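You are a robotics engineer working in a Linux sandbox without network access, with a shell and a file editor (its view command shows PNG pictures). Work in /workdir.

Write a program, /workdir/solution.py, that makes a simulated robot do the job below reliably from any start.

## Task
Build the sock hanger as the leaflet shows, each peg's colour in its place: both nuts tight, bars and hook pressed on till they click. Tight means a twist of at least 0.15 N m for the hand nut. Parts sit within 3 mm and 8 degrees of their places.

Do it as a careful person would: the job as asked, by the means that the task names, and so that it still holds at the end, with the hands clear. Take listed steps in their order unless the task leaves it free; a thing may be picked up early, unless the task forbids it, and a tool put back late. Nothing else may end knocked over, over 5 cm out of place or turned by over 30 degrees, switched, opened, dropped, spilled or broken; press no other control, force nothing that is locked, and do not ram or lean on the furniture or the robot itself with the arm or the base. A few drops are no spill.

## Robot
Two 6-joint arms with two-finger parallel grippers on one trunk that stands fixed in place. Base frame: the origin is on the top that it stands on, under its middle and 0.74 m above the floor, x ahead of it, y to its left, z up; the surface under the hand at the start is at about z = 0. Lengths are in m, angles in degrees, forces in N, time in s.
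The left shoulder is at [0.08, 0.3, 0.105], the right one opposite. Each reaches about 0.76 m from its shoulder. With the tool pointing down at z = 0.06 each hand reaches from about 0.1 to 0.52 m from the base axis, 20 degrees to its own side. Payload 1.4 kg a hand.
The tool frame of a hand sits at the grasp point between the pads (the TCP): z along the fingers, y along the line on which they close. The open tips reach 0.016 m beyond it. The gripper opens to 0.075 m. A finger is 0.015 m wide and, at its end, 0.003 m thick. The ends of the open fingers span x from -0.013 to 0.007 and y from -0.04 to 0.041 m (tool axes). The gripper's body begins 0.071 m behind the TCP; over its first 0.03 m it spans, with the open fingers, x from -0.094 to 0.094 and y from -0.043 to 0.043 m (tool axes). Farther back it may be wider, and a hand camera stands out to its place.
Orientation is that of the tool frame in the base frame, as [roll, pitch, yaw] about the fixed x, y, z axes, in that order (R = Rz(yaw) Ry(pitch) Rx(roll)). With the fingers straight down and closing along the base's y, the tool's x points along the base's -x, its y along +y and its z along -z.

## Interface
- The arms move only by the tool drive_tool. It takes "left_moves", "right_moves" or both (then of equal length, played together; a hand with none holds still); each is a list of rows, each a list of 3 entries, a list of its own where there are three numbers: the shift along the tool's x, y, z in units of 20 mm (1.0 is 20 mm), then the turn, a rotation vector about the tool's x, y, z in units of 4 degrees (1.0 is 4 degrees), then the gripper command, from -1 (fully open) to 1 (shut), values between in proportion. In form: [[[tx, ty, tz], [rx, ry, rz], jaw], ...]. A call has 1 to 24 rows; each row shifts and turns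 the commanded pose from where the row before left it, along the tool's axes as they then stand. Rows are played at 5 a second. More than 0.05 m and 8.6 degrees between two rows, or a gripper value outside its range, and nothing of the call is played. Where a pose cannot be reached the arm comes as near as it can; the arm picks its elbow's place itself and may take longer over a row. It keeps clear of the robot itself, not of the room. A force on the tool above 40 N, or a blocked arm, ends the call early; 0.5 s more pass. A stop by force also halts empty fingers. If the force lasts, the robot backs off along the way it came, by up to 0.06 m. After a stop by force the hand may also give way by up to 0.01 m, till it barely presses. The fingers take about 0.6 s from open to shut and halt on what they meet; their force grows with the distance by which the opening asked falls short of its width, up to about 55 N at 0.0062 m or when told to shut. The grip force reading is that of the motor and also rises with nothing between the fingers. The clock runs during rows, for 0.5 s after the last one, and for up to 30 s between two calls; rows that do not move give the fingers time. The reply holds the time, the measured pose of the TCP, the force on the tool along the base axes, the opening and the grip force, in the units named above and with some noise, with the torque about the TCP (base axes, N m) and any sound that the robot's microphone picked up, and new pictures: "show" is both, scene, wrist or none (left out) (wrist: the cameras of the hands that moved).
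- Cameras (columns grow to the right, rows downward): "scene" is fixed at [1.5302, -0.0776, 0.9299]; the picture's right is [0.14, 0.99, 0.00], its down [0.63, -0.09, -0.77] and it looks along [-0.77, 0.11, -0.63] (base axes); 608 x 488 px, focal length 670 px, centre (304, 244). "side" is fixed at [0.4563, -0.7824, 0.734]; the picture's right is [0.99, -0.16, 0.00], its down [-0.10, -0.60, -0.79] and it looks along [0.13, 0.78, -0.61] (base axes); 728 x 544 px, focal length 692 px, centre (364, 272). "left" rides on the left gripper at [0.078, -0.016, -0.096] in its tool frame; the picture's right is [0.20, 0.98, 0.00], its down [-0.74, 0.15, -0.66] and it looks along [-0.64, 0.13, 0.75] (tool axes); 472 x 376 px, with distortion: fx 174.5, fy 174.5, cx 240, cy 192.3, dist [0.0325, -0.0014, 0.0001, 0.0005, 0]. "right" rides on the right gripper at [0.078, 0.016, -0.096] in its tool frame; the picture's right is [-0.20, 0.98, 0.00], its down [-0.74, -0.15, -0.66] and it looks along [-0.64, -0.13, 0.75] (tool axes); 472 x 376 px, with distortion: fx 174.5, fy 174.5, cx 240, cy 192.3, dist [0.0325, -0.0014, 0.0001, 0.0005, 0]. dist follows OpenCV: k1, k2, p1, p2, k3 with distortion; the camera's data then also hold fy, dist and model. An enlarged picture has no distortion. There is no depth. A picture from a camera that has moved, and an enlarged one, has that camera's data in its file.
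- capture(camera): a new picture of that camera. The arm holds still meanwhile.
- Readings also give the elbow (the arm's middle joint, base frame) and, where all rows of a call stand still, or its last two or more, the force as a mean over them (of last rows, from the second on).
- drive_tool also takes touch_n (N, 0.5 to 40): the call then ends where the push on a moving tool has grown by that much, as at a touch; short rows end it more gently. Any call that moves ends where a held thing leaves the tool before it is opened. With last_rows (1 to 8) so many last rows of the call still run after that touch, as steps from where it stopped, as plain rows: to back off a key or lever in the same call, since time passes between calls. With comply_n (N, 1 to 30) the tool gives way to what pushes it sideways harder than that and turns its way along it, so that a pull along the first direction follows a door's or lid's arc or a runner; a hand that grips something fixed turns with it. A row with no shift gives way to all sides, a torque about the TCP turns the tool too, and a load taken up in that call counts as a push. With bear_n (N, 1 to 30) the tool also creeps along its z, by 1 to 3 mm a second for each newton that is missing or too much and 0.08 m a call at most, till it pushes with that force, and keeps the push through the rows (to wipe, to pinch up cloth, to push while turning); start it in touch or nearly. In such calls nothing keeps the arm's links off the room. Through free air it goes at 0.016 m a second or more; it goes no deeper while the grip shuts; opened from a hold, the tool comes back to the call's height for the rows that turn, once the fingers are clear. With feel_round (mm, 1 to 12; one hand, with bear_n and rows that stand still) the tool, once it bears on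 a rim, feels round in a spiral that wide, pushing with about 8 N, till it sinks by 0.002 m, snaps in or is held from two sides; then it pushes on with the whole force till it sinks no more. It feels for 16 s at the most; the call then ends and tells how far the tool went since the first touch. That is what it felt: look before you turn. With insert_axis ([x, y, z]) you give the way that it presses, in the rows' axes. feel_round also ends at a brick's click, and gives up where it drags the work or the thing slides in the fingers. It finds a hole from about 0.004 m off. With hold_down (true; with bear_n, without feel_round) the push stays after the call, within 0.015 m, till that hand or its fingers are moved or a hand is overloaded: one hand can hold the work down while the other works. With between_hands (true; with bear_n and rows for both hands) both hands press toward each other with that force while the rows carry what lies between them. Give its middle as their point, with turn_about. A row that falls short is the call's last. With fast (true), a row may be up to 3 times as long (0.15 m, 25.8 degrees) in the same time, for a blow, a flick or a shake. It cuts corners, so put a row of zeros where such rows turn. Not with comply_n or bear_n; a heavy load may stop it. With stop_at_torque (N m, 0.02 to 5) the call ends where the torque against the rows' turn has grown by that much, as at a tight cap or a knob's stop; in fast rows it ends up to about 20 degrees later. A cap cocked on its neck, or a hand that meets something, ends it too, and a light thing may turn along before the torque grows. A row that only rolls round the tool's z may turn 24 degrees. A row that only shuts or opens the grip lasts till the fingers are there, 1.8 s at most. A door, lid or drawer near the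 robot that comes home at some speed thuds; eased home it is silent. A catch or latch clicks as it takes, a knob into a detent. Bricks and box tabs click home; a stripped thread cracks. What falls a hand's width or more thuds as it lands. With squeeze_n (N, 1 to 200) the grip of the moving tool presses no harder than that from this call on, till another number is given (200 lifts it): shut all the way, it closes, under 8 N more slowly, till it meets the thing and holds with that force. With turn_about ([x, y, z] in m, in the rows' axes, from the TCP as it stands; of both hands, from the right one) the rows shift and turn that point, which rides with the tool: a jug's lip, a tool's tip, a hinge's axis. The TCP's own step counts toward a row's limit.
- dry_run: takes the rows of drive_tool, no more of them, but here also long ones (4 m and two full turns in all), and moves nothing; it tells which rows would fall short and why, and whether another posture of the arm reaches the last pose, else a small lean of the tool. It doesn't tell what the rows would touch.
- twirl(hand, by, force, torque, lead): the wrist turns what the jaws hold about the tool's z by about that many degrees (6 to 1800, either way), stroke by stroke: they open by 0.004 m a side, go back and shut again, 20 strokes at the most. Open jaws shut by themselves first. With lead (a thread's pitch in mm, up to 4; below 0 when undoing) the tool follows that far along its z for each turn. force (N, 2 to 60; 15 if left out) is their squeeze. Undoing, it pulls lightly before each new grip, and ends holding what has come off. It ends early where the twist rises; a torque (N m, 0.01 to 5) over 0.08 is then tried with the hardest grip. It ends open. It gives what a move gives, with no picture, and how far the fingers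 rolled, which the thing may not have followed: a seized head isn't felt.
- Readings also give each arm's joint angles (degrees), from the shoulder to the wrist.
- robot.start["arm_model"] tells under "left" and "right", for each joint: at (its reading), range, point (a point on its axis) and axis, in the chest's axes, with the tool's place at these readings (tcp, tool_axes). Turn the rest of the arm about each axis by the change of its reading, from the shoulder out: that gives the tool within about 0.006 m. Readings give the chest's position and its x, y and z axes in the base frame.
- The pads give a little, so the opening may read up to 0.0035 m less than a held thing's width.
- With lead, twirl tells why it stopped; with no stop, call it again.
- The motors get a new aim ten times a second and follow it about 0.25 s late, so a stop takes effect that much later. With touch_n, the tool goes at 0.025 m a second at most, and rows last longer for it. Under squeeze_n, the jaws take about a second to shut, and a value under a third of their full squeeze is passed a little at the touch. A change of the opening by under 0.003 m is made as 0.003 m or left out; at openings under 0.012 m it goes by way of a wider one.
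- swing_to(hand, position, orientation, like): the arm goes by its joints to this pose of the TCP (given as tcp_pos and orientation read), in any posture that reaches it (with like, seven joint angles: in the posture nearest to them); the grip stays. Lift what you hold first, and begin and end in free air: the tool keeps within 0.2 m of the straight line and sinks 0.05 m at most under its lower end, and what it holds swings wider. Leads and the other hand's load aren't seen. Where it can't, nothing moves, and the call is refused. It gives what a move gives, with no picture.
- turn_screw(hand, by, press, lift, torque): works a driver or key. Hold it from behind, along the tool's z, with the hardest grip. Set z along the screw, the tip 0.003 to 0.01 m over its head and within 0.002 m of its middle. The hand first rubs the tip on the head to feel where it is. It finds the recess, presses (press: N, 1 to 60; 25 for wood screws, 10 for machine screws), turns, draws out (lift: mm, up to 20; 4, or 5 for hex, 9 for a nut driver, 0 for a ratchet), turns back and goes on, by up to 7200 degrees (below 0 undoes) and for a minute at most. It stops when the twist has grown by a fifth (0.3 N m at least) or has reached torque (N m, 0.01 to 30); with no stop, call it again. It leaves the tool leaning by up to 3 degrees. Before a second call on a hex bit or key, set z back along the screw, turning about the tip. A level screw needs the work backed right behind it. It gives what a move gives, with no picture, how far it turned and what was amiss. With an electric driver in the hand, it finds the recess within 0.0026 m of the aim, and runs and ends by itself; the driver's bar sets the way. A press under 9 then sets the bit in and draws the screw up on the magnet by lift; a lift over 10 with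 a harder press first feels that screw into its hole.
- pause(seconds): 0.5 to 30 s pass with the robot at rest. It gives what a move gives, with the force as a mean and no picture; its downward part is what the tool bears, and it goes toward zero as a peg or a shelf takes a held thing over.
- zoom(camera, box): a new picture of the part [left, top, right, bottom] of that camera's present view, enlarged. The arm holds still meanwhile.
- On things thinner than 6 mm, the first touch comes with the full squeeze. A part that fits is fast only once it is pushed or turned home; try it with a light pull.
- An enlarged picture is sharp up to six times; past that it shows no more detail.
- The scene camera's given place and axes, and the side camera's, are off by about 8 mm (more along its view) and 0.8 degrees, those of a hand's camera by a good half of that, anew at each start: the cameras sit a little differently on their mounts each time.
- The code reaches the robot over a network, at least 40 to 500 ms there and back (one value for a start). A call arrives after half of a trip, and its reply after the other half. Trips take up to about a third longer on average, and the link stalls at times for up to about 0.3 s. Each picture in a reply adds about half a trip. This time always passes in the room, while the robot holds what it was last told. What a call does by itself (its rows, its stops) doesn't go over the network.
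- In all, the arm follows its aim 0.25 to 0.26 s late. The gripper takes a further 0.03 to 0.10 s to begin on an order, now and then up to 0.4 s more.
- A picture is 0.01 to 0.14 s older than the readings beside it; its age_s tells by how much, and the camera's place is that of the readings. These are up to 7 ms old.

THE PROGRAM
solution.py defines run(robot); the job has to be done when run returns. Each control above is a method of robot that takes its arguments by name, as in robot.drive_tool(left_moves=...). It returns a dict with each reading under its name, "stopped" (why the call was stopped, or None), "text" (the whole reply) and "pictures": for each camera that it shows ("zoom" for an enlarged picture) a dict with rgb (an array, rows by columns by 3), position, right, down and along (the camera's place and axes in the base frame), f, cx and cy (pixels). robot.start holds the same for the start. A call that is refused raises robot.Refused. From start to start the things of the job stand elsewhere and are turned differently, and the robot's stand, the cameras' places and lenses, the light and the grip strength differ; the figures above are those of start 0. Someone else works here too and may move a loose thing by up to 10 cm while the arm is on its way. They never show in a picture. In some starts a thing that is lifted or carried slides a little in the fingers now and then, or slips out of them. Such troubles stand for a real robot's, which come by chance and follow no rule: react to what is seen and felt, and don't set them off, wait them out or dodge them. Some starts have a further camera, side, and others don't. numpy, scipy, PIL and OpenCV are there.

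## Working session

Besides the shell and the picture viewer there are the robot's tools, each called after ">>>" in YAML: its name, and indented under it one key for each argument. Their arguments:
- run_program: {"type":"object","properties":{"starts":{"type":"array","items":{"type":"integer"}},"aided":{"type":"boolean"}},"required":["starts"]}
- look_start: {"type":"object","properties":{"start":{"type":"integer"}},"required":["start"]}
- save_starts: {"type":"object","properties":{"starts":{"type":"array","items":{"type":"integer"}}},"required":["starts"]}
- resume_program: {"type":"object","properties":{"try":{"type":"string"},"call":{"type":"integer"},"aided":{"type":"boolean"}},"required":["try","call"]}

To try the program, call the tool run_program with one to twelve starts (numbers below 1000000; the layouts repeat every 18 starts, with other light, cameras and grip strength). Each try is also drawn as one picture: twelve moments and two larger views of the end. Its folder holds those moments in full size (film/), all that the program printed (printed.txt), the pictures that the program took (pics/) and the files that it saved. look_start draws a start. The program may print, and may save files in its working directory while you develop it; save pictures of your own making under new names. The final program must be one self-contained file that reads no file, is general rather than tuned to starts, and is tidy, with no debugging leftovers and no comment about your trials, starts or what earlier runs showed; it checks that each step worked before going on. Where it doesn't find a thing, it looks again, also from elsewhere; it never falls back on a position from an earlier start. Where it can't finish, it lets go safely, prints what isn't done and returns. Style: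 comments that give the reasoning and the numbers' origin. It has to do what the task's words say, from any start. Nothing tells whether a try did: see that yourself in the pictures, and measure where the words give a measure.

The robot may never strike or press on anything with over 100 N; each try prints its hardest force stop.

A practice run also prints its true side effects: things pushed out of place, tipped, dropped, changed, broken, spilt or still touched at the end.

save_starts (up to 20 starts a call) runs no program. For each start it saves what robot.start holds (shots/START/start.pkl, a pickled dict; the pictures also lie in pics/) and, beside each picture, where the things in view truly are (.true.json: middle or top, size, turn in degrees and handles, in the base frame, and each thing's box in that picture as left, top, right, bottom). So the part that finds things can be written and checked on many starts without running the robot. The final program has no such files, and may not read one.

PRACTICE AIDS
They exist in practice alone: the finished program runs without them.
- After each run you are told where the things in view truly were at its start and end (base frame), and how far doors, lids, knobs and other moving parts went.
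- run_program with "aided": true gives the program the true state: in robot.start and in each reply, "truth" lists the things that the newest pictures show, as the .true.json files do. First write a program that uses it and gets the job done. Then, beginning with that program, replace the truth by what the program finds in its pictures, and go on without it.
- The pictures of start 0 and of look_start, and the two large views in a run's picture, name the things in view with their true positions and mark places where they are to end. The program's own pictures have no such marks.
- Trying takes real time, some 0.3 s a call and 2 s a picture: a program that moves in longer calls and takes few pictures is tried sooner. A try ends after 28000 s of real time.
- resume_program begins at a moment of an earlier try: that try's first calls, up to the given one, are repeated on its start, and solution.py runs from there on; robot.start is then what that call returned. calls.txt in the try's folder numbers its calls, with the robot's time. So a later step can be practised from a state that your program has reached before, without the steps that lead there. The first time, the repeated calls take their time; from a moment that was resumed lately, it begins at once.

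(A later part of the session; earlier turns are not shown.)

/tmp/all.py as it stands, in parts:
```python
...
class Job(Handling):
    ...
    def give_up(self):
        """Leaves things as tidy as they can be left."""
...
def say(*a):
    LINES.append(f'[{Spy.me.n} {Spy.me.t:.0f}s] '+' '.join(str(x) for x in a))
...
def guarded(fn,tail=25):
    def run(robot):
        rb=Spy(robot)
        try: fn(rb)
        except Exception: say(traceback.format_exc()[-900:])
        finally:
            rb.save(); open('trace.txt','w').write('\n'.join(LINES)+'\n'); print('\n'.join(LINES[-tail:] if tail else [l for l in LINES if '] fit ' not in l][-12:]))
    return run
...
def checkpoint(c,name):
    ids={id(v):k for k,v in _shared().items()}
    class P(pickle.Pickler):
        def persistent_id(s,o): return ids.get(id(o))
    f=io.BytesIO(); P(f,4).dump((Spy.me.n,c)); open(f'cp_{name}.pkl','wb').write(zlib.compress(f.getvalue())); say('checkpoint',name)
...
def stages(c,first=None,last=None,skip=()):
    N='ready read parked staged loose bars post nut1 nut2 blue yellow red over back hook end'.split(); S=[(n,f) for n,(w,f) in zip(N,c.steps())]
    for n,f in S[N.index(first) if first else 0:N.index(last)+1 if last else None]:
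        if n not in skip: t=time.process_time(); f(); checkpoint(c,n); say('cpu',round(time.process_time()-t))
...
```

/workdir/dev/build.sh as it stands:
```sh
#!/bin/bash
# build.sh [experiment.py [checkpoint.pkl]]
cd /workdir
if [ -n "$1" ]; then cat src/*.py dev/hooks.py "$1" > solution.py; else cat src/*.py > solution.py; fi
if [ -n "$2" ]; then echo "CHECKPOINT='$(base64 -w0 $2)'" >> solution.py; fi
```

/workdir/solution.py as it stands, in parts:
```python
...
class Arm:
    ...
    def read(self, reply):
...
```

```bash
cd /workdir; cat src/75_finding.py | sed -n 1,250p
```

```text
# ---------------------------------------------------------------- finding things

def paint_distance(features, paint):
    """How unlike a paint each colour is, in standard deviations. Shade and sheen change the
    brightness and the saturation much, but the hue hardly at all."""
    nominal = PAINT_FEATURES[paint]
    vivid = np.linalg.norm(nominal[..., 1:], axis=-1)
    hue, off = unit(nominal[..., 1:]), features - nominal * (1, 0.8, 0.8)
    along = np.sum(off[..., 1:] * hue, -1)
    across = np.linalg.norm(off[..., 1:] - along[..., None] * hue, axis=-1)
    return np.sqrt((off[..., 0] / (0.11 + 0.28 * vivid)) ** 2 + (along / (0.05 + 0.18 * vivid)) ** 2 + (across / 0.05) ** 2)


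class Clues:
    """A view at a third of its size, beside what the known things would look like in it."""

    def __init__(self, view, known=()):
        self.view, self.features = view, view.features(1.0)[1::3, 1::3]
        grid = np.stack(np.meshgrid(*(np.arange(1, size, 3) for size in view.size)), -1)
        self.rays = view.rays(grid.reshape(-1, 2))
        self.depth, self.paint = np.full(grid.shape[:2], np.inf), np.full(grid.shape[:2], -1)
        self.explain(list(known) + view.shades)
        mat = self.paint == PAINTS.index('mat')
        if mat.mean() > 0.02:  # the mat is a neutral grey, so it shows the camera's colour cast
            self.features = self.features - np.median(self.features[mat] - PAINT_FEATURES[self.paint[mat]], 0) * np.float32([0, 1, 1])

    def explain(self, bodies):
        depth, paint = (hit.reshape(self.depth.shape) for hit in first_hits(bodies, self.view.eye.world()[:3, 3], self.rays))
        self.paint, self.depth = np.where(depth < self.depth, paint, self.paint), np.minimum(depth, self.depth)

    def seek(self, paint):
        """Rates each pixel, from -1 to 1, for showing this paint rather than what is known to be there."""
        paint = PAINTS.index(paint)
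        known = np.where(self.paint < 0, 2.5, np.minimum(paint_distance(self.features, self.paint), 3))
        for ground in ('mat', 'table'):  # these shine, so they are compared with themselves, as a whole and nearby
            mask = self.paint == PAINTS.index(ground)
            if mask.any():
                blur = self.view.f / 3 * 0.02 / np.median(self.depth[mask])
                near = cv2.GaussianBlur(np.dstack([self.features, mask]) * mask[..., None], (0, 0), blur)[mask]
                usual = np.array(np.broadcast_arrays(np.median(self.features[mask], 0), near[:, :3] / near[:, 3:]))
                known[mask] = np.minimum(np.linalg.norm(self.features[mask] - usual, axis=2).min(0) / 0.07, 3)
        self.rating = np.clip(np.maximum(known, 1.2) - np.maximum(paint_distance(self.features, paint), 1.2), -0.4, 1)
        alike = cv2.dilate((self.paint == paint).astype(np.uint8), np.ones((3, 3))) > 0
        self.rating[alike] = np.minimum(self.rating[alike], 0)
        wide = cv2.GaussianBlur(self.rating, (0, 0), self.view.f / 3 * 0.025 / np.median(self.depth[self.paint >= 0]))
        self.rating -= np.clip(2 * wide - 0.3, 0, np.maximum(self.rating, 0))  # no part is as big as a table or an arm

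    def rate(self, points):
        """The rating at each point, or 0 where it can't be seen."""
        local = apply(inv(self.view.eye.world()), points).astype(np.float32)
        at = np.floor((self.view.centre + 0.5 + self.view.f * local[..., :2] / np.maximum(local[..., 2:], 0.01)) / 3).astype(int)
        inside = np.all((at >= 0) & (at < self.rating.shape[::-1]), -1)
        column, row = np.moveaxis(at * inside[..., None], -1, 0)
        return self.rating[row, column] * (inside & (np.linalg.norm(local, axis=-1) < self.depth[row, column] + 4 * MM))


def merits(clues, Ts, points, weights=1.0):
    """How well the views agree with a thing's points, for each of a batch of its poses."""
    out = []
    for batch in np.array_split(Ts, len(Ts) // 4000 + 1):
        placed = points @ batch[:, :3, :3].transpose(0, 2, 1) + batch[:, None, :3, 3]
        out.append(sum(clue.rate(placed) for clue in clues))
    return np.mean(np.concatenate(out) * weights, 1)


def likeness(clues, Ts, name):
    """The merits of poses of a part. Its lit side tells most: in the shade, grey is as dark as the mat."""
    points, normals = CORES[name]
    lit = np.clip(Ts[:, 2, :3] @ normals.T + 0.25, 0, 1)
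    return merits(clues, Ts, points, lit / lit.mean(1, keepdims=True))


def apart(places, merit, distance, most):
    """Indices of the best places, no two of them close together."""
    picks, left = [], np.argsort(-merit)
    while len(left) and len(picks) < most:
        picks.append(left[0])
        left = left[np.linalg.norm(places[left] - places[left[0]], axis=1) > distance]
    return picks


def core_points(shape, count=120):
    """Points just under the surface of a shape, and the way out from each."""
    points = np.random.default_rng(0).uniform(shape.low, shape.high, (40000, 3))
    points = points[np.abs(shape.gap(points) + 1.2 * MM) < 0.7 * MM][:count]
    return points, unit(shape.gap(points[:, None] + 2.5 * MM * np.eye(3)) - shape.gap(points[:, None] - 2.5 * MM * np.eye(3)))


def patch(x, y, counts):
    """Points (m) of a grid over a level oblong (mm), and points 15 mm outside its rim."""
    xs, ys = (np.linspace(low + 15, high - 15, count) for (low, high), count in zip((x, y), counts))
    inside = [(a, b, 0) for a in xs for b in ys]
    outside = [(a, b, 0) for a in xs for b in (y[0] - 15, y[1] + 15)] + [(a, b, 0) for a in (x[0] - 15, x[1] + 15) for b in ys]
    return np.array(inside + outside) * MM, np.r_[np.ones(len(inside)), -np.ones(len(outside))]


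def bar_marks():
    """Patches on each long face of a bar, at the hub and at the eyes: the face's normal, nine points of the
    patch and then six on the shank beside it, and whether the patch is a hole."""
    for normal, y in itertools.product(turns(1, np.arange(4) * 90 * DEG)[:, :, 2], (-BAR_EYE, 0, BAR_EYE)):
        flank, across = abs(normal[0]) > 0.5, np.cross(normal, (0, 1, 0))
        depth, shank = ((9.85 if y else 8.5), 6.45) if flank else (BEAM / 2, BEAM / 2)
        rows = [(depth, y + k * (4 if y else 2)) for k in (-1, 0, 1)] + [(shank, 0.72 * y + k * (3 if y else 16)) for k in (-1, 1)]
        points = [out * normal + (0, along, BEAM / 2) + k * across for out, along in rows for k in (-2, 0, 2)]
        yield normal, np.array(points) * MM, not flank and (y != 0 or normal[2] < 0)


BAR_MARKS = list(bar_marks())
PAGE = LEAFLET_BOARD @ pose(rot_z(math.pi) @ rot_x(90 * DEG))  # x to the reader's right, y up the page
SEATS = {'spine': [shift(z=SPINE_TOP * MM)],
         **dict.fromkeys(COLOURS, [shift(x * MM, k * RACK_PITCH * MM, RACK_TOP * MM) for x in RACK_ROWS for k in range(-2, 3)])}
KIT_LIST = ['spine'] + 4 * ['blue'] + 4 * ['yellow'] + 2 * ['red'] + 4 * ['bar'] + 2 * ['nut'] + ['post', 'hook']
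RESTS = np.array([np.eye(3), rot_x(math.pi), rot_x(90 * DEG), rot_x(-90 * DEG), rot_y(90 * DEG), rot_y(-90 * DEG)])
CELL = 3 * MM
CELLS = np.stack(np.meshgrid(np.arange(-0.5, 0.47, CELL), np.arange(-0.36, 0.19, CELL), [0.0], indexing='ij'), -1)[:, :, 0]
ON_MAT = np.all(np.abs(CELLS[..., :2]) < (0.37, 0.128), -1)
UNKNOWN_SHAPE = Shape([box(about(0, 740), about(0, 255), (0, SPINE_TOP + STUD_HEIGHT), 'clear', lines='none')])
# Postures with the hand off the tray and over the bare table, against which the black fingers show well.
ASIDE = {'left': [np.array([swing, -20, 95, 72, 0, 0]) * DEG for swing in (60, 40)],
         'right': [np.array([-40, -25, 75, pitch, yaw, 0]) * DEG for pitch, yaw in ((76, 0), (60, -15), (60, 15))]}
CORES = {name: core_points(SHAPES[name]) for name in KIT_LIST}
EYES = [[(x, BAR_EYE), (x, -BAR_EYE), (-x, BAR_EYE), (-x, -BAR_EYE)] for x in TENONS[::-1]] + [[(SPINE_EYE, 0), (-SPINE_EYE, 0)]]
PLAN_MIDDLE, PLAN_SCALE = np.array([100.8, 44.6]), 0.364
PART_PAINTS = {'spine': 'white', 'bar': 'teal', 'nut': 'orange', 'post': 'grey', 'hook': 'white', **{c: c for c in COLOURS}}


def spine_doubt(part=None):
    """The spine has little play in its cradle, but the weight of one peg rolls it by up to 6 degrees."""
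    if part is not None and part.name in COLOURS:
        return spread((0.5, 0.7, 0.7), (2.5, 0.15, 0.1))
    return spread((0.5, 0.3, 0.4), (0.4, 0.15, 0.1))


class Finder(Cell):
    def named(self, name, parent):
        return [thing for thing in self.things if thing.name == name and thing.parent is parent]

    # --- looking

    def sight(self, camera, part):
        """How many points of a part's outline a fixed camera would show, enlarged."""
        width, height = 6 * camera.size
        picture = {'rgb': np.broadcast_to(0, (height, width, 3)), 'f': 6 * camera.f, 'cx': width / 2, 'cy': height / 2}
        return Outline(View(picture, camera.frame), part, self.scene(), 6).plain.sum()

    def look(self, arm, region, free=(), witness=None, cameras=1, pressed=False, attempts=4):
        """Fits the hand and the free things to its camera's view of a region, and to the views of
        the fixed cameras that show most of the `witness`: the one lacks depth, the others detail."""
        fixed = [] if witness is None else sorted(self.fixed, key=lambda camera: -self.sight(camera, witness))[:cameras]
        steady = [] if pressed else self.kit()
        bodies = [thing for thing in self.things if thing in steady or set(thing.chain()) & set(free)]
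        shots = [(camera, np.r_[region, apply(witness.world(), witness.shape.corners)]) for camera in fixed]
        return self.fit([(arm.camera, region)] + shots, list(free), bodies, attempts)

    def lookout(self, arm, point, earlier=()):
        """A pose of the hand, well clear of things, from which its camera sees a point past the
        fingers; if it can be, from another side than from the `earlier` places."""
        outward = math.atan2(*(point - arm.kin.base)[1::-1])
        best, others = (-math.inf, None), [body for body in self.scene() if body not in arm.bodies()]
        for turn, tilt, distance in itertools.product((0, -30, 30, -60, 60), (0, 15, 30, 45, 60), (0.25, 0.33, 0.42, 0.55)):
            rot = pointing(outward + turn * DEG, tilt * DEG)
            sight = rot @ rot_y(-17 * DEG)[:, 2]  # the middle of what the hand leaves free of the picture
            place = point - distance * sight
            T = pose(rot, place - rot @ arm.camera.frame.T[:3, 3])
            joints = arm.joints(T)[None]
            if arm.kin.margin(joints) < 8 * DEG:
                continue
            hidden = first_hits(others, place, unit(cube(point, 0.015) - place))[0] < distance - 0.04
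            again = sum(max(0, sight @ unit(point - other)) ** 12 for other in earlier)
            merit = -8 * distance - abs(turn) / 100 - 4 * hidden.mean() - 4 * again
            if merit > best[0] and self.gaps(arm, joints, 0.03, self.other(arm).bodies(), reach=0.04).min() > 0.035:
                best = (merit, T)
        return best

    # --- the tray and the leaflet

    def standing_places(self, clues, face, size, counts, most):
        """The likeliest poses of a big thing that stands on the table within the arms' reach and
        turns an oblong face to the camera."""
        points, weights = patch(*size, counts)
        points, clues = apply(face, points), [clues]
        x, y, yaw = np.reshape(np.meshgrid(np.arange(0.1, 0.8, 0.03), np.arange(-0.6, 0.7, 0.03), np.arange(0, 360, 8) * DEG), (3, -1))
        Ts = poses(turns(2, yaw), np.c_[x, y, 0 * x])
        Ts = Ts[np.sum((Ts @ face)[:, :3, 2] * unit(clues[0].view.eye.T[:3, 3] - Ts[:, :3, 3]), 1) > 0.15]
        for size in (1, 0.6, 0.3):
            best = Ts[np.argsort(-merits(clues, Ts, points, weights))[:300]]
            jitter = self.random.standard_normal((15, 300, 3)) * size
            Ts = (best @ poses(turns(2, jitter[..., 2] * 3 * DEG), jitter * (0.012, 0.012, 0))).reshape(-1, 4, 4)
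        ends = np.c_[Ts[:, :2, 3], 0.2 * Ts[:, :2, 0]]
        return Ts[apart(ends, merits(clues, Ts, points, weights), 0.02, most)]

    def find_tray(self, camera):
        """The mat is a dark oblong on the light table; the holders on it tell its ends apart."""
        clues = Clues(self.snap(camera))
        clues.rating = np.clip((np.percentile(clues.features[..., 0], 85) - 0.22 - clues.features[..., 0]) / 0.1, -1, 1)
        tray, told, best = Frame(np.eye(4), standing(10, 1.5), None, SHAPES['tray'], 'tray'), camera.frame.T, (0.45, None)
        for T in self.standing_places(clues, np.eye(4), (about(0, 740), about(0, 255)), (10, 4), 2):
            for turn in (0, math.pi):
                tray.T = T @ pose(rot_z(turn))
                support = Fit([clues.view], [tray], self.scene() + [tray], [camera.frame, tray]).solve().support()[0]
                best = best_of([best, (support, tray.T, camera.frame.T)])
                camera.frame.T = told
        say('tray', camera.name, best[0])
        return None if best[1] is None else best[1:]

    def find_leaflet(self, guesses=()):
        """The page is light and has print all over it. From behind, it is found only near one of the guesses."""
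        clues = [Clues(self.snap(camera), self.stand) for camera in self.fixed]
        for clue in clues:
            light = clue.view.features(0.6)[..., 0]
            paper = cv2.morphologyEx(light, cv2.MORPH_CLOSE, np.ones((7, 7)))
            near = clue.view.f * 0.02 / np.linalg.norm(clue.view.eye.T[:3, 3] - self.tray.T[:3, 3])
            ink = cv2.GaussianBlur(((paper - light > 0.06) & (paper > np.percentile(light, 85) - 0.15)).astype(np.float32), (0, 0), near)
            clue.rating = np.clip(np.minimum((paper - np.percentile(light, 85) + 0.2) / 0.08, ink / 0.04 - 1), -1, 1)[1::3, 1::3]
        leaflet, best = Frame(np.eye(4), standing(15, 4), None, SHAPES['leaflet'], 'leaflet'), (0.55, None)
        pages = [self.standing_places(clue, PAGE, (about(0, LEAFLET_WIDTH), (0, LEAFLET_SLOPE)), (7, 5), 10) for clue in clues]
        for leaflet.T in itertools.chain(guesses, *pages):
            support, count = Fit([clue.view for clue in clues], [leaflet], self.scene() + [leaflet], [leaflet]).solve().support()
            best = best_of([best, (support * min(1, count / 100), leaflet.T)])
        say('leaflet', best[0])
        return best[1]

    def pin_to_robot(self):
        """The fixed cameras' places are told to some 2 cm. The arms' feet, whose places are
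        exact, show by how much they, and with them the tray, have to be shifted."""
        robot = Frame(shift(*self.tray.T[:2, 3]), standing(20, 0.8))
        feet = [Frame(inv(robot.T) @ arm.foot.T, None, robot, FOOT_SHAPE) for arm in self.arms]
        scene = self.things + feet + [body for arm in self.arms for body in arm.bodies()]
        for camera in self.fixed:
            view = self.snap(camera, cube(self.arms[0].foot.T[:3, 3] * (1, 1, 0), (0.09, 0.15, 0.02)))
            fit = Fit([view], feet, scene, [robot]).solve(24)
            say('pin', *fit.support(), fit.strayed() * MMD)
            if fit.support()[0] > 0.68:  # a foot shows some 0.9 of its outline; slid along itself, it still finds 0.6
                break
            fit.undo()
        for frame in [self.tray, self.leaflet] + [camera.frame for camera in self.fixed]:
            frame.T = fit.priors[0] @ inv(robot.T) @ frame.T

    def read_colours(self, camera):
        """The pegs' colours for each group of eyes, from the leaflet's view from above."""
        spots = [apply(self.leaflet.T @ PAGE, [(np.array(eye) * PLAN_SCALE + PLAN_MIDDLE + (dx, dy)).tolist() + [0]
                                               for eye in eyes for dx in (-1, 1) for dy in (-2, 2)] * np.full(3, MM))
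                 for eyes in EYES]
        view = self.snap(camera, np.concatenate([cube(spot, 0.02) for spot in np.concatenate(spots)]))
        seen = [cv2.remap(view.features(0.8), view.pixels(points)[None].astype(np.float32), None, cv2.INTER_LINEAR) for points in spots]
        unlike = {order: [np.median(paint_distance(features, PAINTS.index(paint))) for features, paint in zip(seen, order)]
                  for order in itertools.permutations(COLOURS)}
        best, second = sorted(unlike, key=lambda order: sum(unlike[order]))[:2]
```

```bash
cd /workdir; cat src/75_finding.py | sed -n 251,495p
```

```text
        say('colours', best, np.array(unlike[best]), np.array(unlike[second]))
        return best if max(unlike[best]) < 3.5 and sum(unlike[second]) > sum(unlike[best]) + 3 else None

    # --- the parts

    def relief(self):
        """The height of what a part could lie on, over the cells of the tray's surroundings:
        once for all known things, and once without the high ones, under which a part can roll."""
        above = apply(self.tray.T, 100 * UP)
        rays = unit(apply(self.tray.T, CELLS.reshape(-1, 3)) - above)
        top = np.maximum(above[2] + rays[:, 2] * first_hits(self.things, above, rays)[0], 0).reshape(CELLS.shape[:2])
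        return np.array([top, np.where(top > 0.04, MAT_TOP * MM, top)])

    def guesses(self, name, clues, area, rests):
        """Likely poses of a loose part in an area of the cells. Poses are drawn at random round the
        spots where the views agree on its colour, let down on what lies there, and the fittest breed."""
        shape, relief, to_tray, out = SHAPES[name], self.relief(), inv(self.tray.T), []

        def dropped(Ts, layer):
            skin = apply(to_tray, SKINS[name] @ Ts[:, :3, :3].transpose(0, 2, 1) + Ts[:, None, :3, 3])
            cell = np.clip(np.rint((skin - CELLS[0, 0])[..., :2] / CELL).astype(int), 0, np.array(CELLS.shape[:2]) - 1)
            Ts[:, 2, 3] += np.max(relief[layer, cell[..., 0], cell[..., 1]] - skin[..., 2], 1) + shape.r.max()
            return Ts

        def drawn(seed, count):
            rot = turns(2, self.random.uniform(0, 2 * math.pi, count)) @ self.random.choice(rests, count)
            at_seed = np.einsum('nij,nj->ni', rot, self.random.choice(CORES[name][0], count))
            return dropped(poses(rot, spots[seed] - at_seed + self.random.normal(0, 3 * MM, (count, 3))), layers[seed])

        heights = np.arange(6 * MM, max(shape.high[2] - shape.low[2], 0.02), 0.01)
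        some = area & np.all(np.indices(area.shape) % 2, 0)
        spots = CELLS[some] + UP * (relief[:, None, some, None] + heights[:, None, None])
        layers, spots = np.repeat((0, 1), spots[0].size // 3), apply(self.tray.T, spots.reshape(-1, 3))
        merit = merits(clues, poses(np.eye(3), spots), cube(np.zeros(3), 3 * MM)[[0, 3, 5, 6]]) + 0.01 * layers
        seeds = apart(spots, merit, 0.02, 30)
        promise = np.array([likeness(clues, drawn(seed, 250), name).max() for seed in seeds])
        for seed in np.array(seeds)[apart(spots[seeds], promise, max(0.025, 0.5 * shape.radius), 5)]:
            Ts = drawn(seed, 1500)
            for size in 0.7 ** np.arange(6):
                best = Ts[np.argsort(-likeness(clues, Ts, name))[:40]]
                steps = self.random.normal(0, size * 4 * MM, (8, 40, 3))
                rot = turns(2, 2 * steps[..., 2] / shape.radius) @ best[:, :3, :3]
                young = poses(rot, best[:, :3, 3] + (best[:, :3, :3] - rot) @ shape.middle + steps)
                Ts = np.r_[best, dropped(young.reshape(-1, 4, 4), layers[seed])]
                if size > 0.6:
                    out += list(Ts[apart(Ts[:, :3, :3].reshape(-1, 9), likeness(clues, Ts, name), 1.5, 3)[1:]])
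            out.append(Ts[np.argmax(likeness(clues, Ts, name))])
        return np.reshape(out, (-1, 4, 4))

    def proof(self, part, clues):
        """Fits a part to the views' edges, and rates it by these and by its colour."""
        fit = Fit([clue.view for clue in clues], [part], self.things + self.stand + [part], [part]).solve()
        return fit.rating() + 0.3 * min(1.0, likeness(clues, part.T[None], part.name)[0])

    def likeliest(self, name, clues, near=np.zeros(3), reach=math.inf, enough=0.85, seats=()):
        """The rating and pose of the part of this kind that the views show best among what is not yet known.
        A true pose rates about 1 and a false one about 0.5. Of poses that fit about as well, the plainest
        wins: in a seat, upright, level, askew."""
        for clue in clues:
            clue.seek(PART_PAINTS[name])
        part, found = Frame(np.eye(4), spread(0.4, 0.5), None, SHAPES[name], name), [(0.0, None)]
        seats = np.array(list(seats) + [self.tray.T @ seat for seat in SEATS.get(name, ())])
        if len(seats):
            part.T = seat = seats[np.argmax(likeness(clues, seats, name))]
            rating = self.proof(part, clues)
            found.append((rating + 0.15 * (rating > 0.65), seat))
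        around = np.linalg.norm(apply(self.tray.T, CELLS)[..., :2] - near[:2], axis=2) < reach
        turn = 3 * MM / part.shape.radius / DEG
        for area, upright in itertools.product((around & ON_MAT, around & ~ON_MAT), (True, False)):
            if area.sum() < 20 or best_of(found)[0] > enough:
                continue
            Ts, level = self.guesses(name, clues, area, RESTS[:1] if upright else RESTS[1:]), []
            for part.T in Ts[np.argsort(-likeness(clues, Ts, name))[:10]]:
                axes = block_diag(part.T[:3, :3], part.T[:3, :3])
                part.cov = axes.T @ standing(2.5, turn) @ axes
                level.append((self.proof(part, clues) + 0.06 + 0.06 * upright, part.T))
            found += level
            part.cov = spread(2.5, 1.5 * turn)
            for _, part.T in sorted(level, key=lambda entry: -entry[0])[:4 * (best_of(found)[0] < enough)]:
                found.append((self.proof(part, clues), part.T))
        say('locate', name, round(best_of(found)[0], 2), None if len(found) == 1 else pose_step(self.tray.world(), best_of(found)[1]) * MMD)
        return best_of(found)

    def hole_merit(self, bar, view):
        """How well a view bears out a bar's holes, which differ from the faces round them by 0.2 or more."""
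        merit, T, eye = 0.0, bar.world(), view.eye.world()[:3, 3]
        others = [body for body in self.scene() + view.shades if body is not bar]
        for normal, points, holed in BAR_MARKS:
            sight, pixels = apply(T, points) - eye, view.pixels(apply(T, points))
            facing = -unit(sight[4]) @ T[:3, :3] @ normal
            if facing > 0.3 and np.all((pixels > 0) & (pixels < view.size)) and np.all(first_hits(others, eye, unit(sight))[0] > np.linalg.norm(sight, axis=1)):
                seen = cv2.remap(view.features(0.9), pixels[None].astype(np.float32), None, cv2.INTER_LINEAR)[0]
                contrast = np.median(np.linalg.norm(seen[:9] - np.median(seen[9:], 0), axis=1))
                HM.append((holed, round(facing, 2), round(float(contrast), 2)))
                merit += facing * min(contrast / 0.11 - 1, 1) * (1 if holed else -1)
        return merit

    def tell_roll(self, bar, views):
        """A bar's outline is much the same on whichever face it lies; its eyes and its socket tell which is up."""
        first, middle, found = bar.T, shift(z=BEAM / 2 * MM), []
        views = views + [self.snap(camera, apply(bar.world(), bar.shape.corners)) for camera in self.fixed]
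        for quarter in range(4):
            bar.T, bar.cov = first @ middle @ pose(rot_y(quarter * 90 * DEG)) @ inv(middle), spread(1.5, (0.7, 3, 0.7))
            edges = Fit(views, [bar], self.scene() + [bar], [bar]).solve().rating()
            merit = sum(self.hole_merit(bar, view) for view in views) + 6 * edges
            found.append((merit, bar.T) if quarter else (merit + 0.5 * (lean_of(first) < DEG), first))
        say('roll', np.array([merit for merit, _ in found]))
        bar.T = best_of(found)[1]

    def locate(self, name, clues, least, **limits):
        rating, T = self.likeliest(name, clues, **limits)
        if rating < least:
            return None
        part = self.add(name, inv(self.tray.T) @ T, self.tray)
        for clue in clues:
            clue.explain([part])
        return part

    def keepsake(self, view):
        """Clues from a view, which stay true when the arms move on."""
        view.eye = Frame(view.eye.world())
        view.shades = [Frame(body.world(), shape=body.shape) for arm in self.arms for body in arm.bodies()]
        return Clues(view, self.things + self.stand)

    def fixed_clues(self, regions, free=()):
        clues = []
        for camera in self.fixed:
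            fit = self.fit([(camera, region) for region in regions], list(free), self.kit())
            self.keep(fit)
            clues += [self.keepsake(view) for view in fit.views]
        return clues

    def hand_clues(self, arms, point, size, earlier=()):
        """Takes a hand to where it overlooks a point; what it sees of known things also calibrates it."""
        places = [clue.view.eye.T[:3, 3] for clue in earlier]
        _, T, arm = best_of([(*self.lookout(arm, point, places), arm) for arm in arms])
        if T is None:
            return []
        try:
            self.rest(self.other(arm))
            self.travel(arm, T, 0.03)
        except Trouble as trouble:
            print(trouble)
            return []
        fit = self.fit([(arm.camera, None), (arm.camera, cube(point, (size, size, 0.04)))], [], self.kit())
        self.keep(fit)
        return [self.keepsake(fit.views[1])]

    def find_furniture(self):
        """Finds the tray and the leaflet, and brings the fixed cameras into one frame with the tray."""
        seen = {camera: self.find_tray(camera) for camera in self.fixed}
        seen = {camera: result for camera, result in seen.items() if result}
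        if not seen:
            return False
        self.things, self.fixed = [], list(seen)
        self.tray = self.add('tray', seen[self.fixed[0]][0])
        for camera, (tray, eye) in seen.items():
            camera.frame.T, camera.frame.cov = self.tray.T @ inv(tray) @ eye, spread((3, 3, 8), 0.3)
        leaflet = self.find_leaflet()
        if leaflet is not None:
            self.leaflet = self.add('leaflet', leaflet)
        return leaflet is not None

    def survey(self):
        """Finds everything, and calibrates the hand cameras and the left arm on the way."""
        left, right = self.arms
        for posture in (left.joints(shift(z=0.04) @ left.hand.T), self.HOME['left'], None):
            if self.find_furniture():
                break
            if posture is None:
                raise Trouble('the tray and the leaflet are not both to be seen')
            self.travel(left, posture)
        self.pin_to_robot()

        # Till the parts are found, the arms keep out of the whole space that they could fill.
        self.stand.append(Frame(np.eye(4), None, self.tray, UNKNOWN_SHAPE))
        left.slide(shift(z=0.04) @ left.hand.T)
        right.slide(shift(0, -0.01, 0.03) @ right.hand.T)
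        for arm in (right, left):
            if not any(self.travel(arm, posture) or self.find_mount(arm) for posture in ASIDE[arm.side]):
                raise Trouble(f'the {arm.side} camera does not show its fingers')

        on_tray = lambda x: apply(self.tray.T, (x, 0, 0.04))
        clues = self.fixed_clues([apply(self.tray.T, cube((x, 0, 0.05), (0.2, 0.14, 0.05))) for x in (-0.2, 0.2)])
        missing = [name for name in KIT_LIST if name not in SEATS or not self.locate(name, clues, 0.85, reach=0)]
        for least, spots in ((0.85, (-0.3, 0.05)), (0.85, (-0.33,)), (0.82, (-0.1, -0.3)), (0.78, (0.2, -0.33))):
            for x in spots if missing else ():
                clues += self.hand_clues([left], on_tray(x), 0.13, clues)
            missing = [name for name in missing if not self.locate(name, clues, least)]
        self.stand.pop()
        if missing:
            raise Trouble('not found: ' + ', '.join(missing))
        self.spine = self.named('spine', self.tray)[0]

    def seek(self, part, seats):
        """Looks for a lost part in ever wider circles round where it last was."""
        clues, last = [], part.world()[:3, 3] * (1, 1, 0) + 0.05 * UP
        for least, size in ((0.85, 0.14), (0.75, 0.14), (0.7, 0.25), (0.62, 0.45)):
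            limits = dict(near=last, reach=1.4 * size, enough=1.1)
            self.spine.cov = spine_doubt(part)
            clues += self.fixed_clues([cube(last, (size, size, 0.05))], [self.spine])
            rating, T = self.likeliest(part.name, clues, seats=[base.world() @ T for base, T in seats], **limits)
            spot = (apply(T, part.shape.middle), part.shape.radius + 0.04) if rating > 0.65 else (last, size)
            clues += self.hand_clues(self.arms, *spot, clues)
            rating, T = self.likeliest(part.name, clues, seats=[base.world() @ T for base, T in seats], **limits)
            if rating > least:
                part.T, part.parent = inv(self.tray.T) @ T, self.tray
                if part.name == 'bar' and not any(np.allclose(T, base.world() @ seat) for base, seat in seats if base is self.spine):
                    self.tell_roll(part, [clue.view for clue in clues])
                return True
        return False

    def strays(self, things, region):
        """Those of the things that the fixed cameras don't show where they are thought to be."""
        views, out = [self.snap(camera, region) for camera in self.fixed], []
        for thing in things:
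            thing.cov = spread(1.5, 1.5)
            fit = Fit(views, [thing], self.scene(), [thing]).solve()
            fit.undo()
            out += [] if fit.shows(thing, 0.45) else [thing]
        say('strays', [thing.name for thing in out])
        return out

    def refind(self, part, seats):
        """Finds a part that has slipped or been moved, which may be in one of the seats (a base and a pose
        on it each), and then any loose neighbour that is no longer where it was."""
        self.things.remove(part)
        self.refit_tray()
        loose = [thing for thing in self.things if thing.parent is self.tray and thing is not self.spine]
        strays = self.strays(loose, cube(part.world()[:3, 3] * (1, 1, 0.4), (0.16, 0.16, 0.05)))
        self.things = [thing for thing in self.things if thing not in strays]
        self.missed = [thing for thing in [part] + strays if thing.parent is not ROOM]
        found = self.seek(part, seats)
        self.things.append(part)
        for thing in strays:
            self.seek(thing, [(thing.parent, thing.T)])
            self.things.append(thing)
        self.missed = []
        if not found:
            raise Trouble(f'the {part.name} is not to be found')
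```

```bash
cd /workdir; cat dev/hooks.py; cat dev/e27.py dev/e28.py; sed -n 60,102p src/10_math.py
```

```text
# ================= DEV HOOKS =================
import pickle,time,traceback
np.set_printoptions(precision=2,suppress=True,linewidth=190)
LOG=[]; FITS=[]; MMD=np.array([1e3]*3+[1/DEG]*3)
KIT=pose(rot_z(-45*DEG),(0.5165,-0.0075,0))
def at(u,v,z,a=0): return KIT@pose(rot_z(a*DEG),np.array([u,v,z])*MM)
def kp(u,v,z,heading,tilt,roll=0): return KIT@pose(pointing(heading*DEG,tilt*DEG,roll*DEG),np.array([u,v,z])*MM)
class Spy:
    me=None
    def __init__(s,robot): s.r=robot; s.start=robot.start; s.Refused=robot.Refused; s.n=0; s.t=robot.start.get('time',0); s.note={}; Spy.me=s; s.cell=None
    def __getattr__(s,name):
        if name.startswith('__'): raise AttributeError(name)
        f=getattr(s.r,name)
        def g(**kw):
            r=f(**kw); s.n+=1; s.t=r.get('time',s.t)
            rec={k:v for k,v in r.items() if k!='pictures'}
            rec['pictures']={c:{k:v for k,v in p.items() if k!='rgb'} for c,p in (r.get('pictures') or {}).items()}
            for p in (r.get('pictures') or {}).values(): p['call']=s.n
            LOG.append((s.n,name,kw,rec,dict(s.note,wall=time.time())))
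            if r.get('stopped'): say('STOPPED',name,r['stopped'])
            extra=[k for k in r if k not in KNOWN and name!='zoom']
            extra=[k for k in extra if not k.startswith('stop')]
            if extra: say('EXTRA',{k:r[k] for k in extra})
            return r
        return g
    def save(s):
        pickle.dump(({k:v for k,v in s.start.items() if k!='pictures'},LOG,FITS),open('log.pkl','wb'))
KNOWN={'stopped','text','time','pictures','chest position','chest axes','truth'}|{h+'_'+k for h in('left','right') for k in('tcp_pos','orientation','wrist_force','wrist_torque','grip_width','grasp_force','joint angles','elbow','mean force')}|{h+" joints allow a turn about the tool's z of" for h in('left','right')}
LINES=[]
def say(*a):
    LINES.append(f'[{Spy.me.n} {Spy.me.t:.0f}s] '+' '.join(str(x) for x in a))
_vinit=View.__init__
def _vi(self,picture,eye):
    _vinit(self,picture,eye); self.call=picture.get('call',0); self.pic={k:v for k,v in picture.items() if k!='rgb'}
View.__init__=_vi
_solve=Fit.solve
def _fs(self,tries=1):
    t=time.process_time(); _solve(self,tries)
    FITS.append(dict(n=Spy.me.n,views=[(v.call,v.pic,v.eye.world()) for v in self.views],bodies=[(b.name,b.world(),b in self.bodies,b in self.free) for b in self.scene],
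        sup={(v.call,self.scene.index(b)):(float(h.mean()) if len(h) else 0,len(h)) for (v,b),h in self.matched.items()},free=[(f.name,f.world(),np.sqrt(np.diag(self.cov_of(f)))) for f in self.free],strayed=self.strayed(),
        arms={a.side:(a.q.copy(),a.hand.T.copy(),a.camera.frame.T.copy(),a.width) for a in Spy.me.cell.arms} if Spy.me.cell else {},cpu=time.process_time()-t,note=dict(Spy.me.note)))
    st=self.strayed().reshape(-1,6)*MMD
    say('fit',len(FITS)-1,'%.2f/%d'%self.support()+('' if self.agrees() else ' BAD'+str([round(self.support(None,v)[0],2) for v in self.views]))+(' x%d'%tries if tries>1 else ''),' '.join(f'{f.name or "cam"}:{np.linalg.norm(x[:3]):.1f},{np.linalg.norm(x[3:]):.1f}'+('(%.2f/%d)'%self.support(f) if f.shape is not None else '') for f,x in zip(self.free,st)),'cpu%.1f'%FITS[-1]['cpu'])
    return self
Fit.solve=_fs
def guarded(fn,tail=25):
    def run(robot):
        rb=Spy(robot)
        try: fn(rb)
        except Exception: say(traceback.format_exc()[-900:])
        finally:
            rb.save(); open('trace.txt','w').write('\n'.join(LINES)+'\n'); print('\n'.join(LINES[-tail:] if tail else [l for l in LINES if '] fit ' not in l][-12:]))
    return run
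ROW=[['blue','yellow','yellow','blue','blue'],['yellow','red','blue','yellow','red']]
def known_survey(rb):
    c=TOP()(rb); rb.cell=c
    c.tray=c.add('tray',KIT.copy()); c.spine=c.add('spine',at(0,0,88))
    for i in range(4): c.add('bar',at(222.7+41*i,0,20))
    for r in (0,1):
        for i in range(5): c.add(ROW[r][i],at(RACK_ROWS[r],46*(i-2),76))
    c.add('nut',at(30,100,8)); c.add('nut',at(-30,100,8)); c.add('post',at(-335.3,55,8,90)); c.add('hook',at(-335.2,-85,8))
    for t in c.things[1:]: t.T=inv(KIT)@t.T; t.parent=c.tray
    V=[View(rb.start['pictures'][k.name],k.frame) for k in c.fixed]; refs=list(c.things)
    c.leaflet=L=c.add('leaflet',at(-74,-173,0)); L.cov=spread((12,8,.01),(.01,.01,5))
    for v in V: c.keep(Fit([v],refs,c.scene(),[v.eye]).solve())
    best=None
    for a in (-8,-4,0,4,8):
        for u in (-60,-75,-90):
            L.T=at(u,-175,0,a); L.cov=spread((6,6,.01),(.01,.01,2)); f=Fit(V,[L],c.scene(),[L]); _solve(f); s=f.support()[0]
            if best is None or s>best[0]: best=(s,L.T)
    L.T=best[1]; say('leaflet',round(best[0],2),pose_step(KIT,L.T)*MMD)
    return c
def who(c,a,q,w,load=None):
    S=c.scene(); g0=c.gaps(a,q[None],w,ignore=S,load=load,reach=.03).min(); out={'own':round(g0*1e3,1)} if g0<.0299 else {}
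    for b in S:
        g=c.gaps(a,q[None],w,ignore=[x for x in S if x is not b],load=load,reach=.03).min()
        if g<g0-1e-6: out[b.name+str(S.index(b))]=round(g*1e3,1)
    return {k:float(v) for k,v in out.items()}
_route=Cell.route
def _rt(self,arm,goal,opening,*a):
    t=time.process_time()
    try:
        r=_route(self,arm,goal,opening,*a)
        for q in (arm.joints(),goal) if r is None else (): say('noroute',q/DEG,who(self,arm,q,opening,arm.load))
        return r
    finally:
        if time.process_time()-t>2: say('route cpu %.1f'%(time.process_time()-t))
Cell.route=_rt
import io,base64,zlib
def _shared():
    d={'shape:'+k:v for k,v in SHAPES.items()}; d.update({'fs%d'%k:v for k,v in FINGER_SHAPES.items()}); d.update({'ls%d'%k:v for k,v in enumerate(LINK_SHAPES)})
    d.update(foot=FOOT_SHAPE,trunk=TRUNK_SHAPE,robot=Spy.me,room=ROOM,unknown=UNKNOWN_SHAPE); d.update({'cls:'+k:v for k,v in globals().items() if isinstance(v,type) and v.__module__==Cell.__module__}); return d
def checkpoint(c,name):
    ids={id(v):k for k,v in _shared().items()}
    class P(pickle.Pickler):
        def persistent_id(s,o): return ids.get(id(o))
    f=io.BytesIO(); P(f,4).dump((Spy.me.n,c)); open(f'cp_{name}.pkl','wb').write(zlib.compress(f.getvalue())); say('checkpoint',name)
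def restore(rb):
    sh=_shared()
    class U(pickle.Unpickler):
        def persistent_load(s,k): return sh[k]
    rb.n,c=U(io.BytesIO(zlib.decompress(base64.b64decode(CHECKPOINT)))).load(); rb.cell=c
    for a in c.arms:
        if len(a.errors)==24:
            C=np.diag(np.r_[np.zeros(18),(.5*a.SLACK_SIZE)**2,np.zeros(6)]); ix=np.r_[0:18,24:30]; C[np.ix_(ix,ix)]=a.cov; a.cov=C; a.errors=np.r_[a.errors[:18],a.SLACK_SIZE,a.errors[18:]]; a.slack=np.zeros(6)
    c.__class__=TOP()
    for t in c.things[1:]:
        if t.parent is None: t.parent=ROOM
    c.tray.parent=ROOM; c.arms[1].kin.low[0]=-48*DEG
    if not hasattr(c,'leaflet_home'): c.leaflet_home=None
    c.missed=[]
    if not hasattr(c,'fast'): c.fast=set(); c.colours=COLOURS
    if not hasattr(c,'ends'): c.ends={t:[Station(t.parent,pose(rot_z(k*math.pi),t.T[:3,3]*(1,1,t.name!='bar')),.01,.003) for k in (0,1)] for t in c.things if t.parent not in (ROOM,c.tray)}
    for a in c.arms:
        a.held=getattr(a,'held',0); a.extremes=np.concatenate([a.palm.shape.solids[0].corners[4:], a.palm.shape.solids[-1].corners[::2]])
        if not hasattr(a,'first_cov'): a.first_cov=np.diag(a.ERROR_SIZES**2)
        if not hasattr(a,'lag_var'): a.lag,a.lag_var,a.seen_at,a.strayed=a.LAG.copy(),np.tile(0.3*a.BAND,(2,1))**2,a.q,0.0
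    if type(rb.r).__name__=='Mock': rb.r.adopt(c)
    return c
def TOP(): return globals().get('Job') or Handling
def names(c,n): return [t for t in c.things if t.name==n]
def truth(rb,name):
    for e in LOG[::-1]:
        if 'truth' in e[3]: return [t for t in e[3]['truth'] if name in str(t.get('name'))]

def tilt(T): return round(math.degrees(math.acos(-T[2,2]))),round(math.degrees(math.atan2(T[1,2],T[0,2]))),(apply(T,(.006,0,.016))*1e3).round()

def stages(c,first=None,last=None,skip=()):
    N='ready read parked staged loose bars post nut1 nut2 blue yellow red over back hook end'.split(); S=[(n,f) for n,(w,f) in zip(N,c.steps())]
    for n,f in S[N.index(first) if first else 0:N.index(last)+1 if last else None]:
        if n not in skip: t=time.process_time(); f(); checkpoint(c,n); say('cpu',round(time.process_time()-t))
HM=[]
def main(rb):
    c=Job(rb); rb.cell=c
    stages(c,None,'read')
    say('tray',pose_step(KIT,c.tray.T)*MMD,c.colours)
run=guarded(main,1)
def main(rb):
    c=Job(rb); rb.cell=c
    stages(c)
run=guarded(main,2)
    return T @ pose(rot_exp(step[3:]), step[:3])


def pose_step(A, B):
    """The step that step_pose needs to get from A to B."""
    D = inv(A) @ B
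    return np.r_[D[:3, 3], rot_log(D[:3, :3])]


def blend(A, B, part):
    return step_pose(A, part * pose_step(A, B))


def yaw_of(T):
    return math.atan2(T[1, 0], T[0, 0])


def lean_of(T):
    return math.acos(np.clip(T[2, 2], -1, 1))


def wrap(angle, period=2 * math.pi):
    return (angle + period / 2) % period - period / 2


def unit(vectors):
    return vectors / np.maximum(np.linalg.norm(vectors, axis=-1, keepdims=True), 1e-12)


def best_of(entries):
    return max(entries, key=lambda entry: entry[0])


def spread(shift_mm, turn_deg):
    """Covariance of a pose from standard deviations (one number, or one per axis)."""
    return np.diag(np.r_[np.broadcast_to(shift_mm, 3) * MM, np.broadcast_to(turn_deg, 3) * DEG] ** 2)


def standing(shift_mm, turn_deg):
    """Covariance of the pose of a thing that stands on a level surface."""
    return spread((shift_mm, shift_mm, 0.01), (0.01, 0.01, turn_deg))
```

```bash
cd /workdir; cat > dev/e30.py <<'EOF'
def main(rb):
    rb.start=dict(rb.start,pictures={k:v for k,v in rb.start['pictures'].items() if k!='side'})
    c=Job(rb); rb.cell=c
    try: stages(c)
    except Exception:
        say(traceback.format_exc()[-700:]); checkpoint(c,'fail'); c.give_up()
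run=guarded(main,2)
EOF
export OMP_NUM_THREADS=1 OPENBLAS_NUM_THREADS=1; dev/build.sh dev/e25.py; time python3 dev/mock.py 2 2>&1 | tail -8 | cut -c1-250; cat dev/e25.py
```

```text
[673 710s] tray [0. 0. 0. 0. 0. 0.]
[676 711s] hook [0. 0. 0. 0. 0. 0.] spine [0. 0. 0. 0. 0. 0.]
[676 711s] checkpoint hook
[676 711s] cpu 9
[681 716s] strays []
[681 716s] checkpoint end
[681 716s] cpu 1
mock ok: calls 681 pictures 278 time 717 cpu 125.0
def main(rb):
    c=known_survey(rb); c.colours=COLOURS
    left,right=c.arms
    left.slide(shift(z=0.04) @ left.hand.T); right.slide(shift(0, -0.01, 0.03) @ right.hand.T); c.rest(right)
    stages(c,'parked')
run=guarded(main,0)
real	2m5.765s
user	2m4.705s
sys	0m0.708s
```

```bash
cd /workdir; rm -rf dev/src_046; cp -r src dev/src_046; dev/build.sh dev/e30.py; python3 -c "import ast;ast.parse(open('solution.py').read())"; df -h /workdir | tail -1; du -sh runs
```

```text
/dev/vda        252G   11G   71G  14% /
8.9G	runs
```

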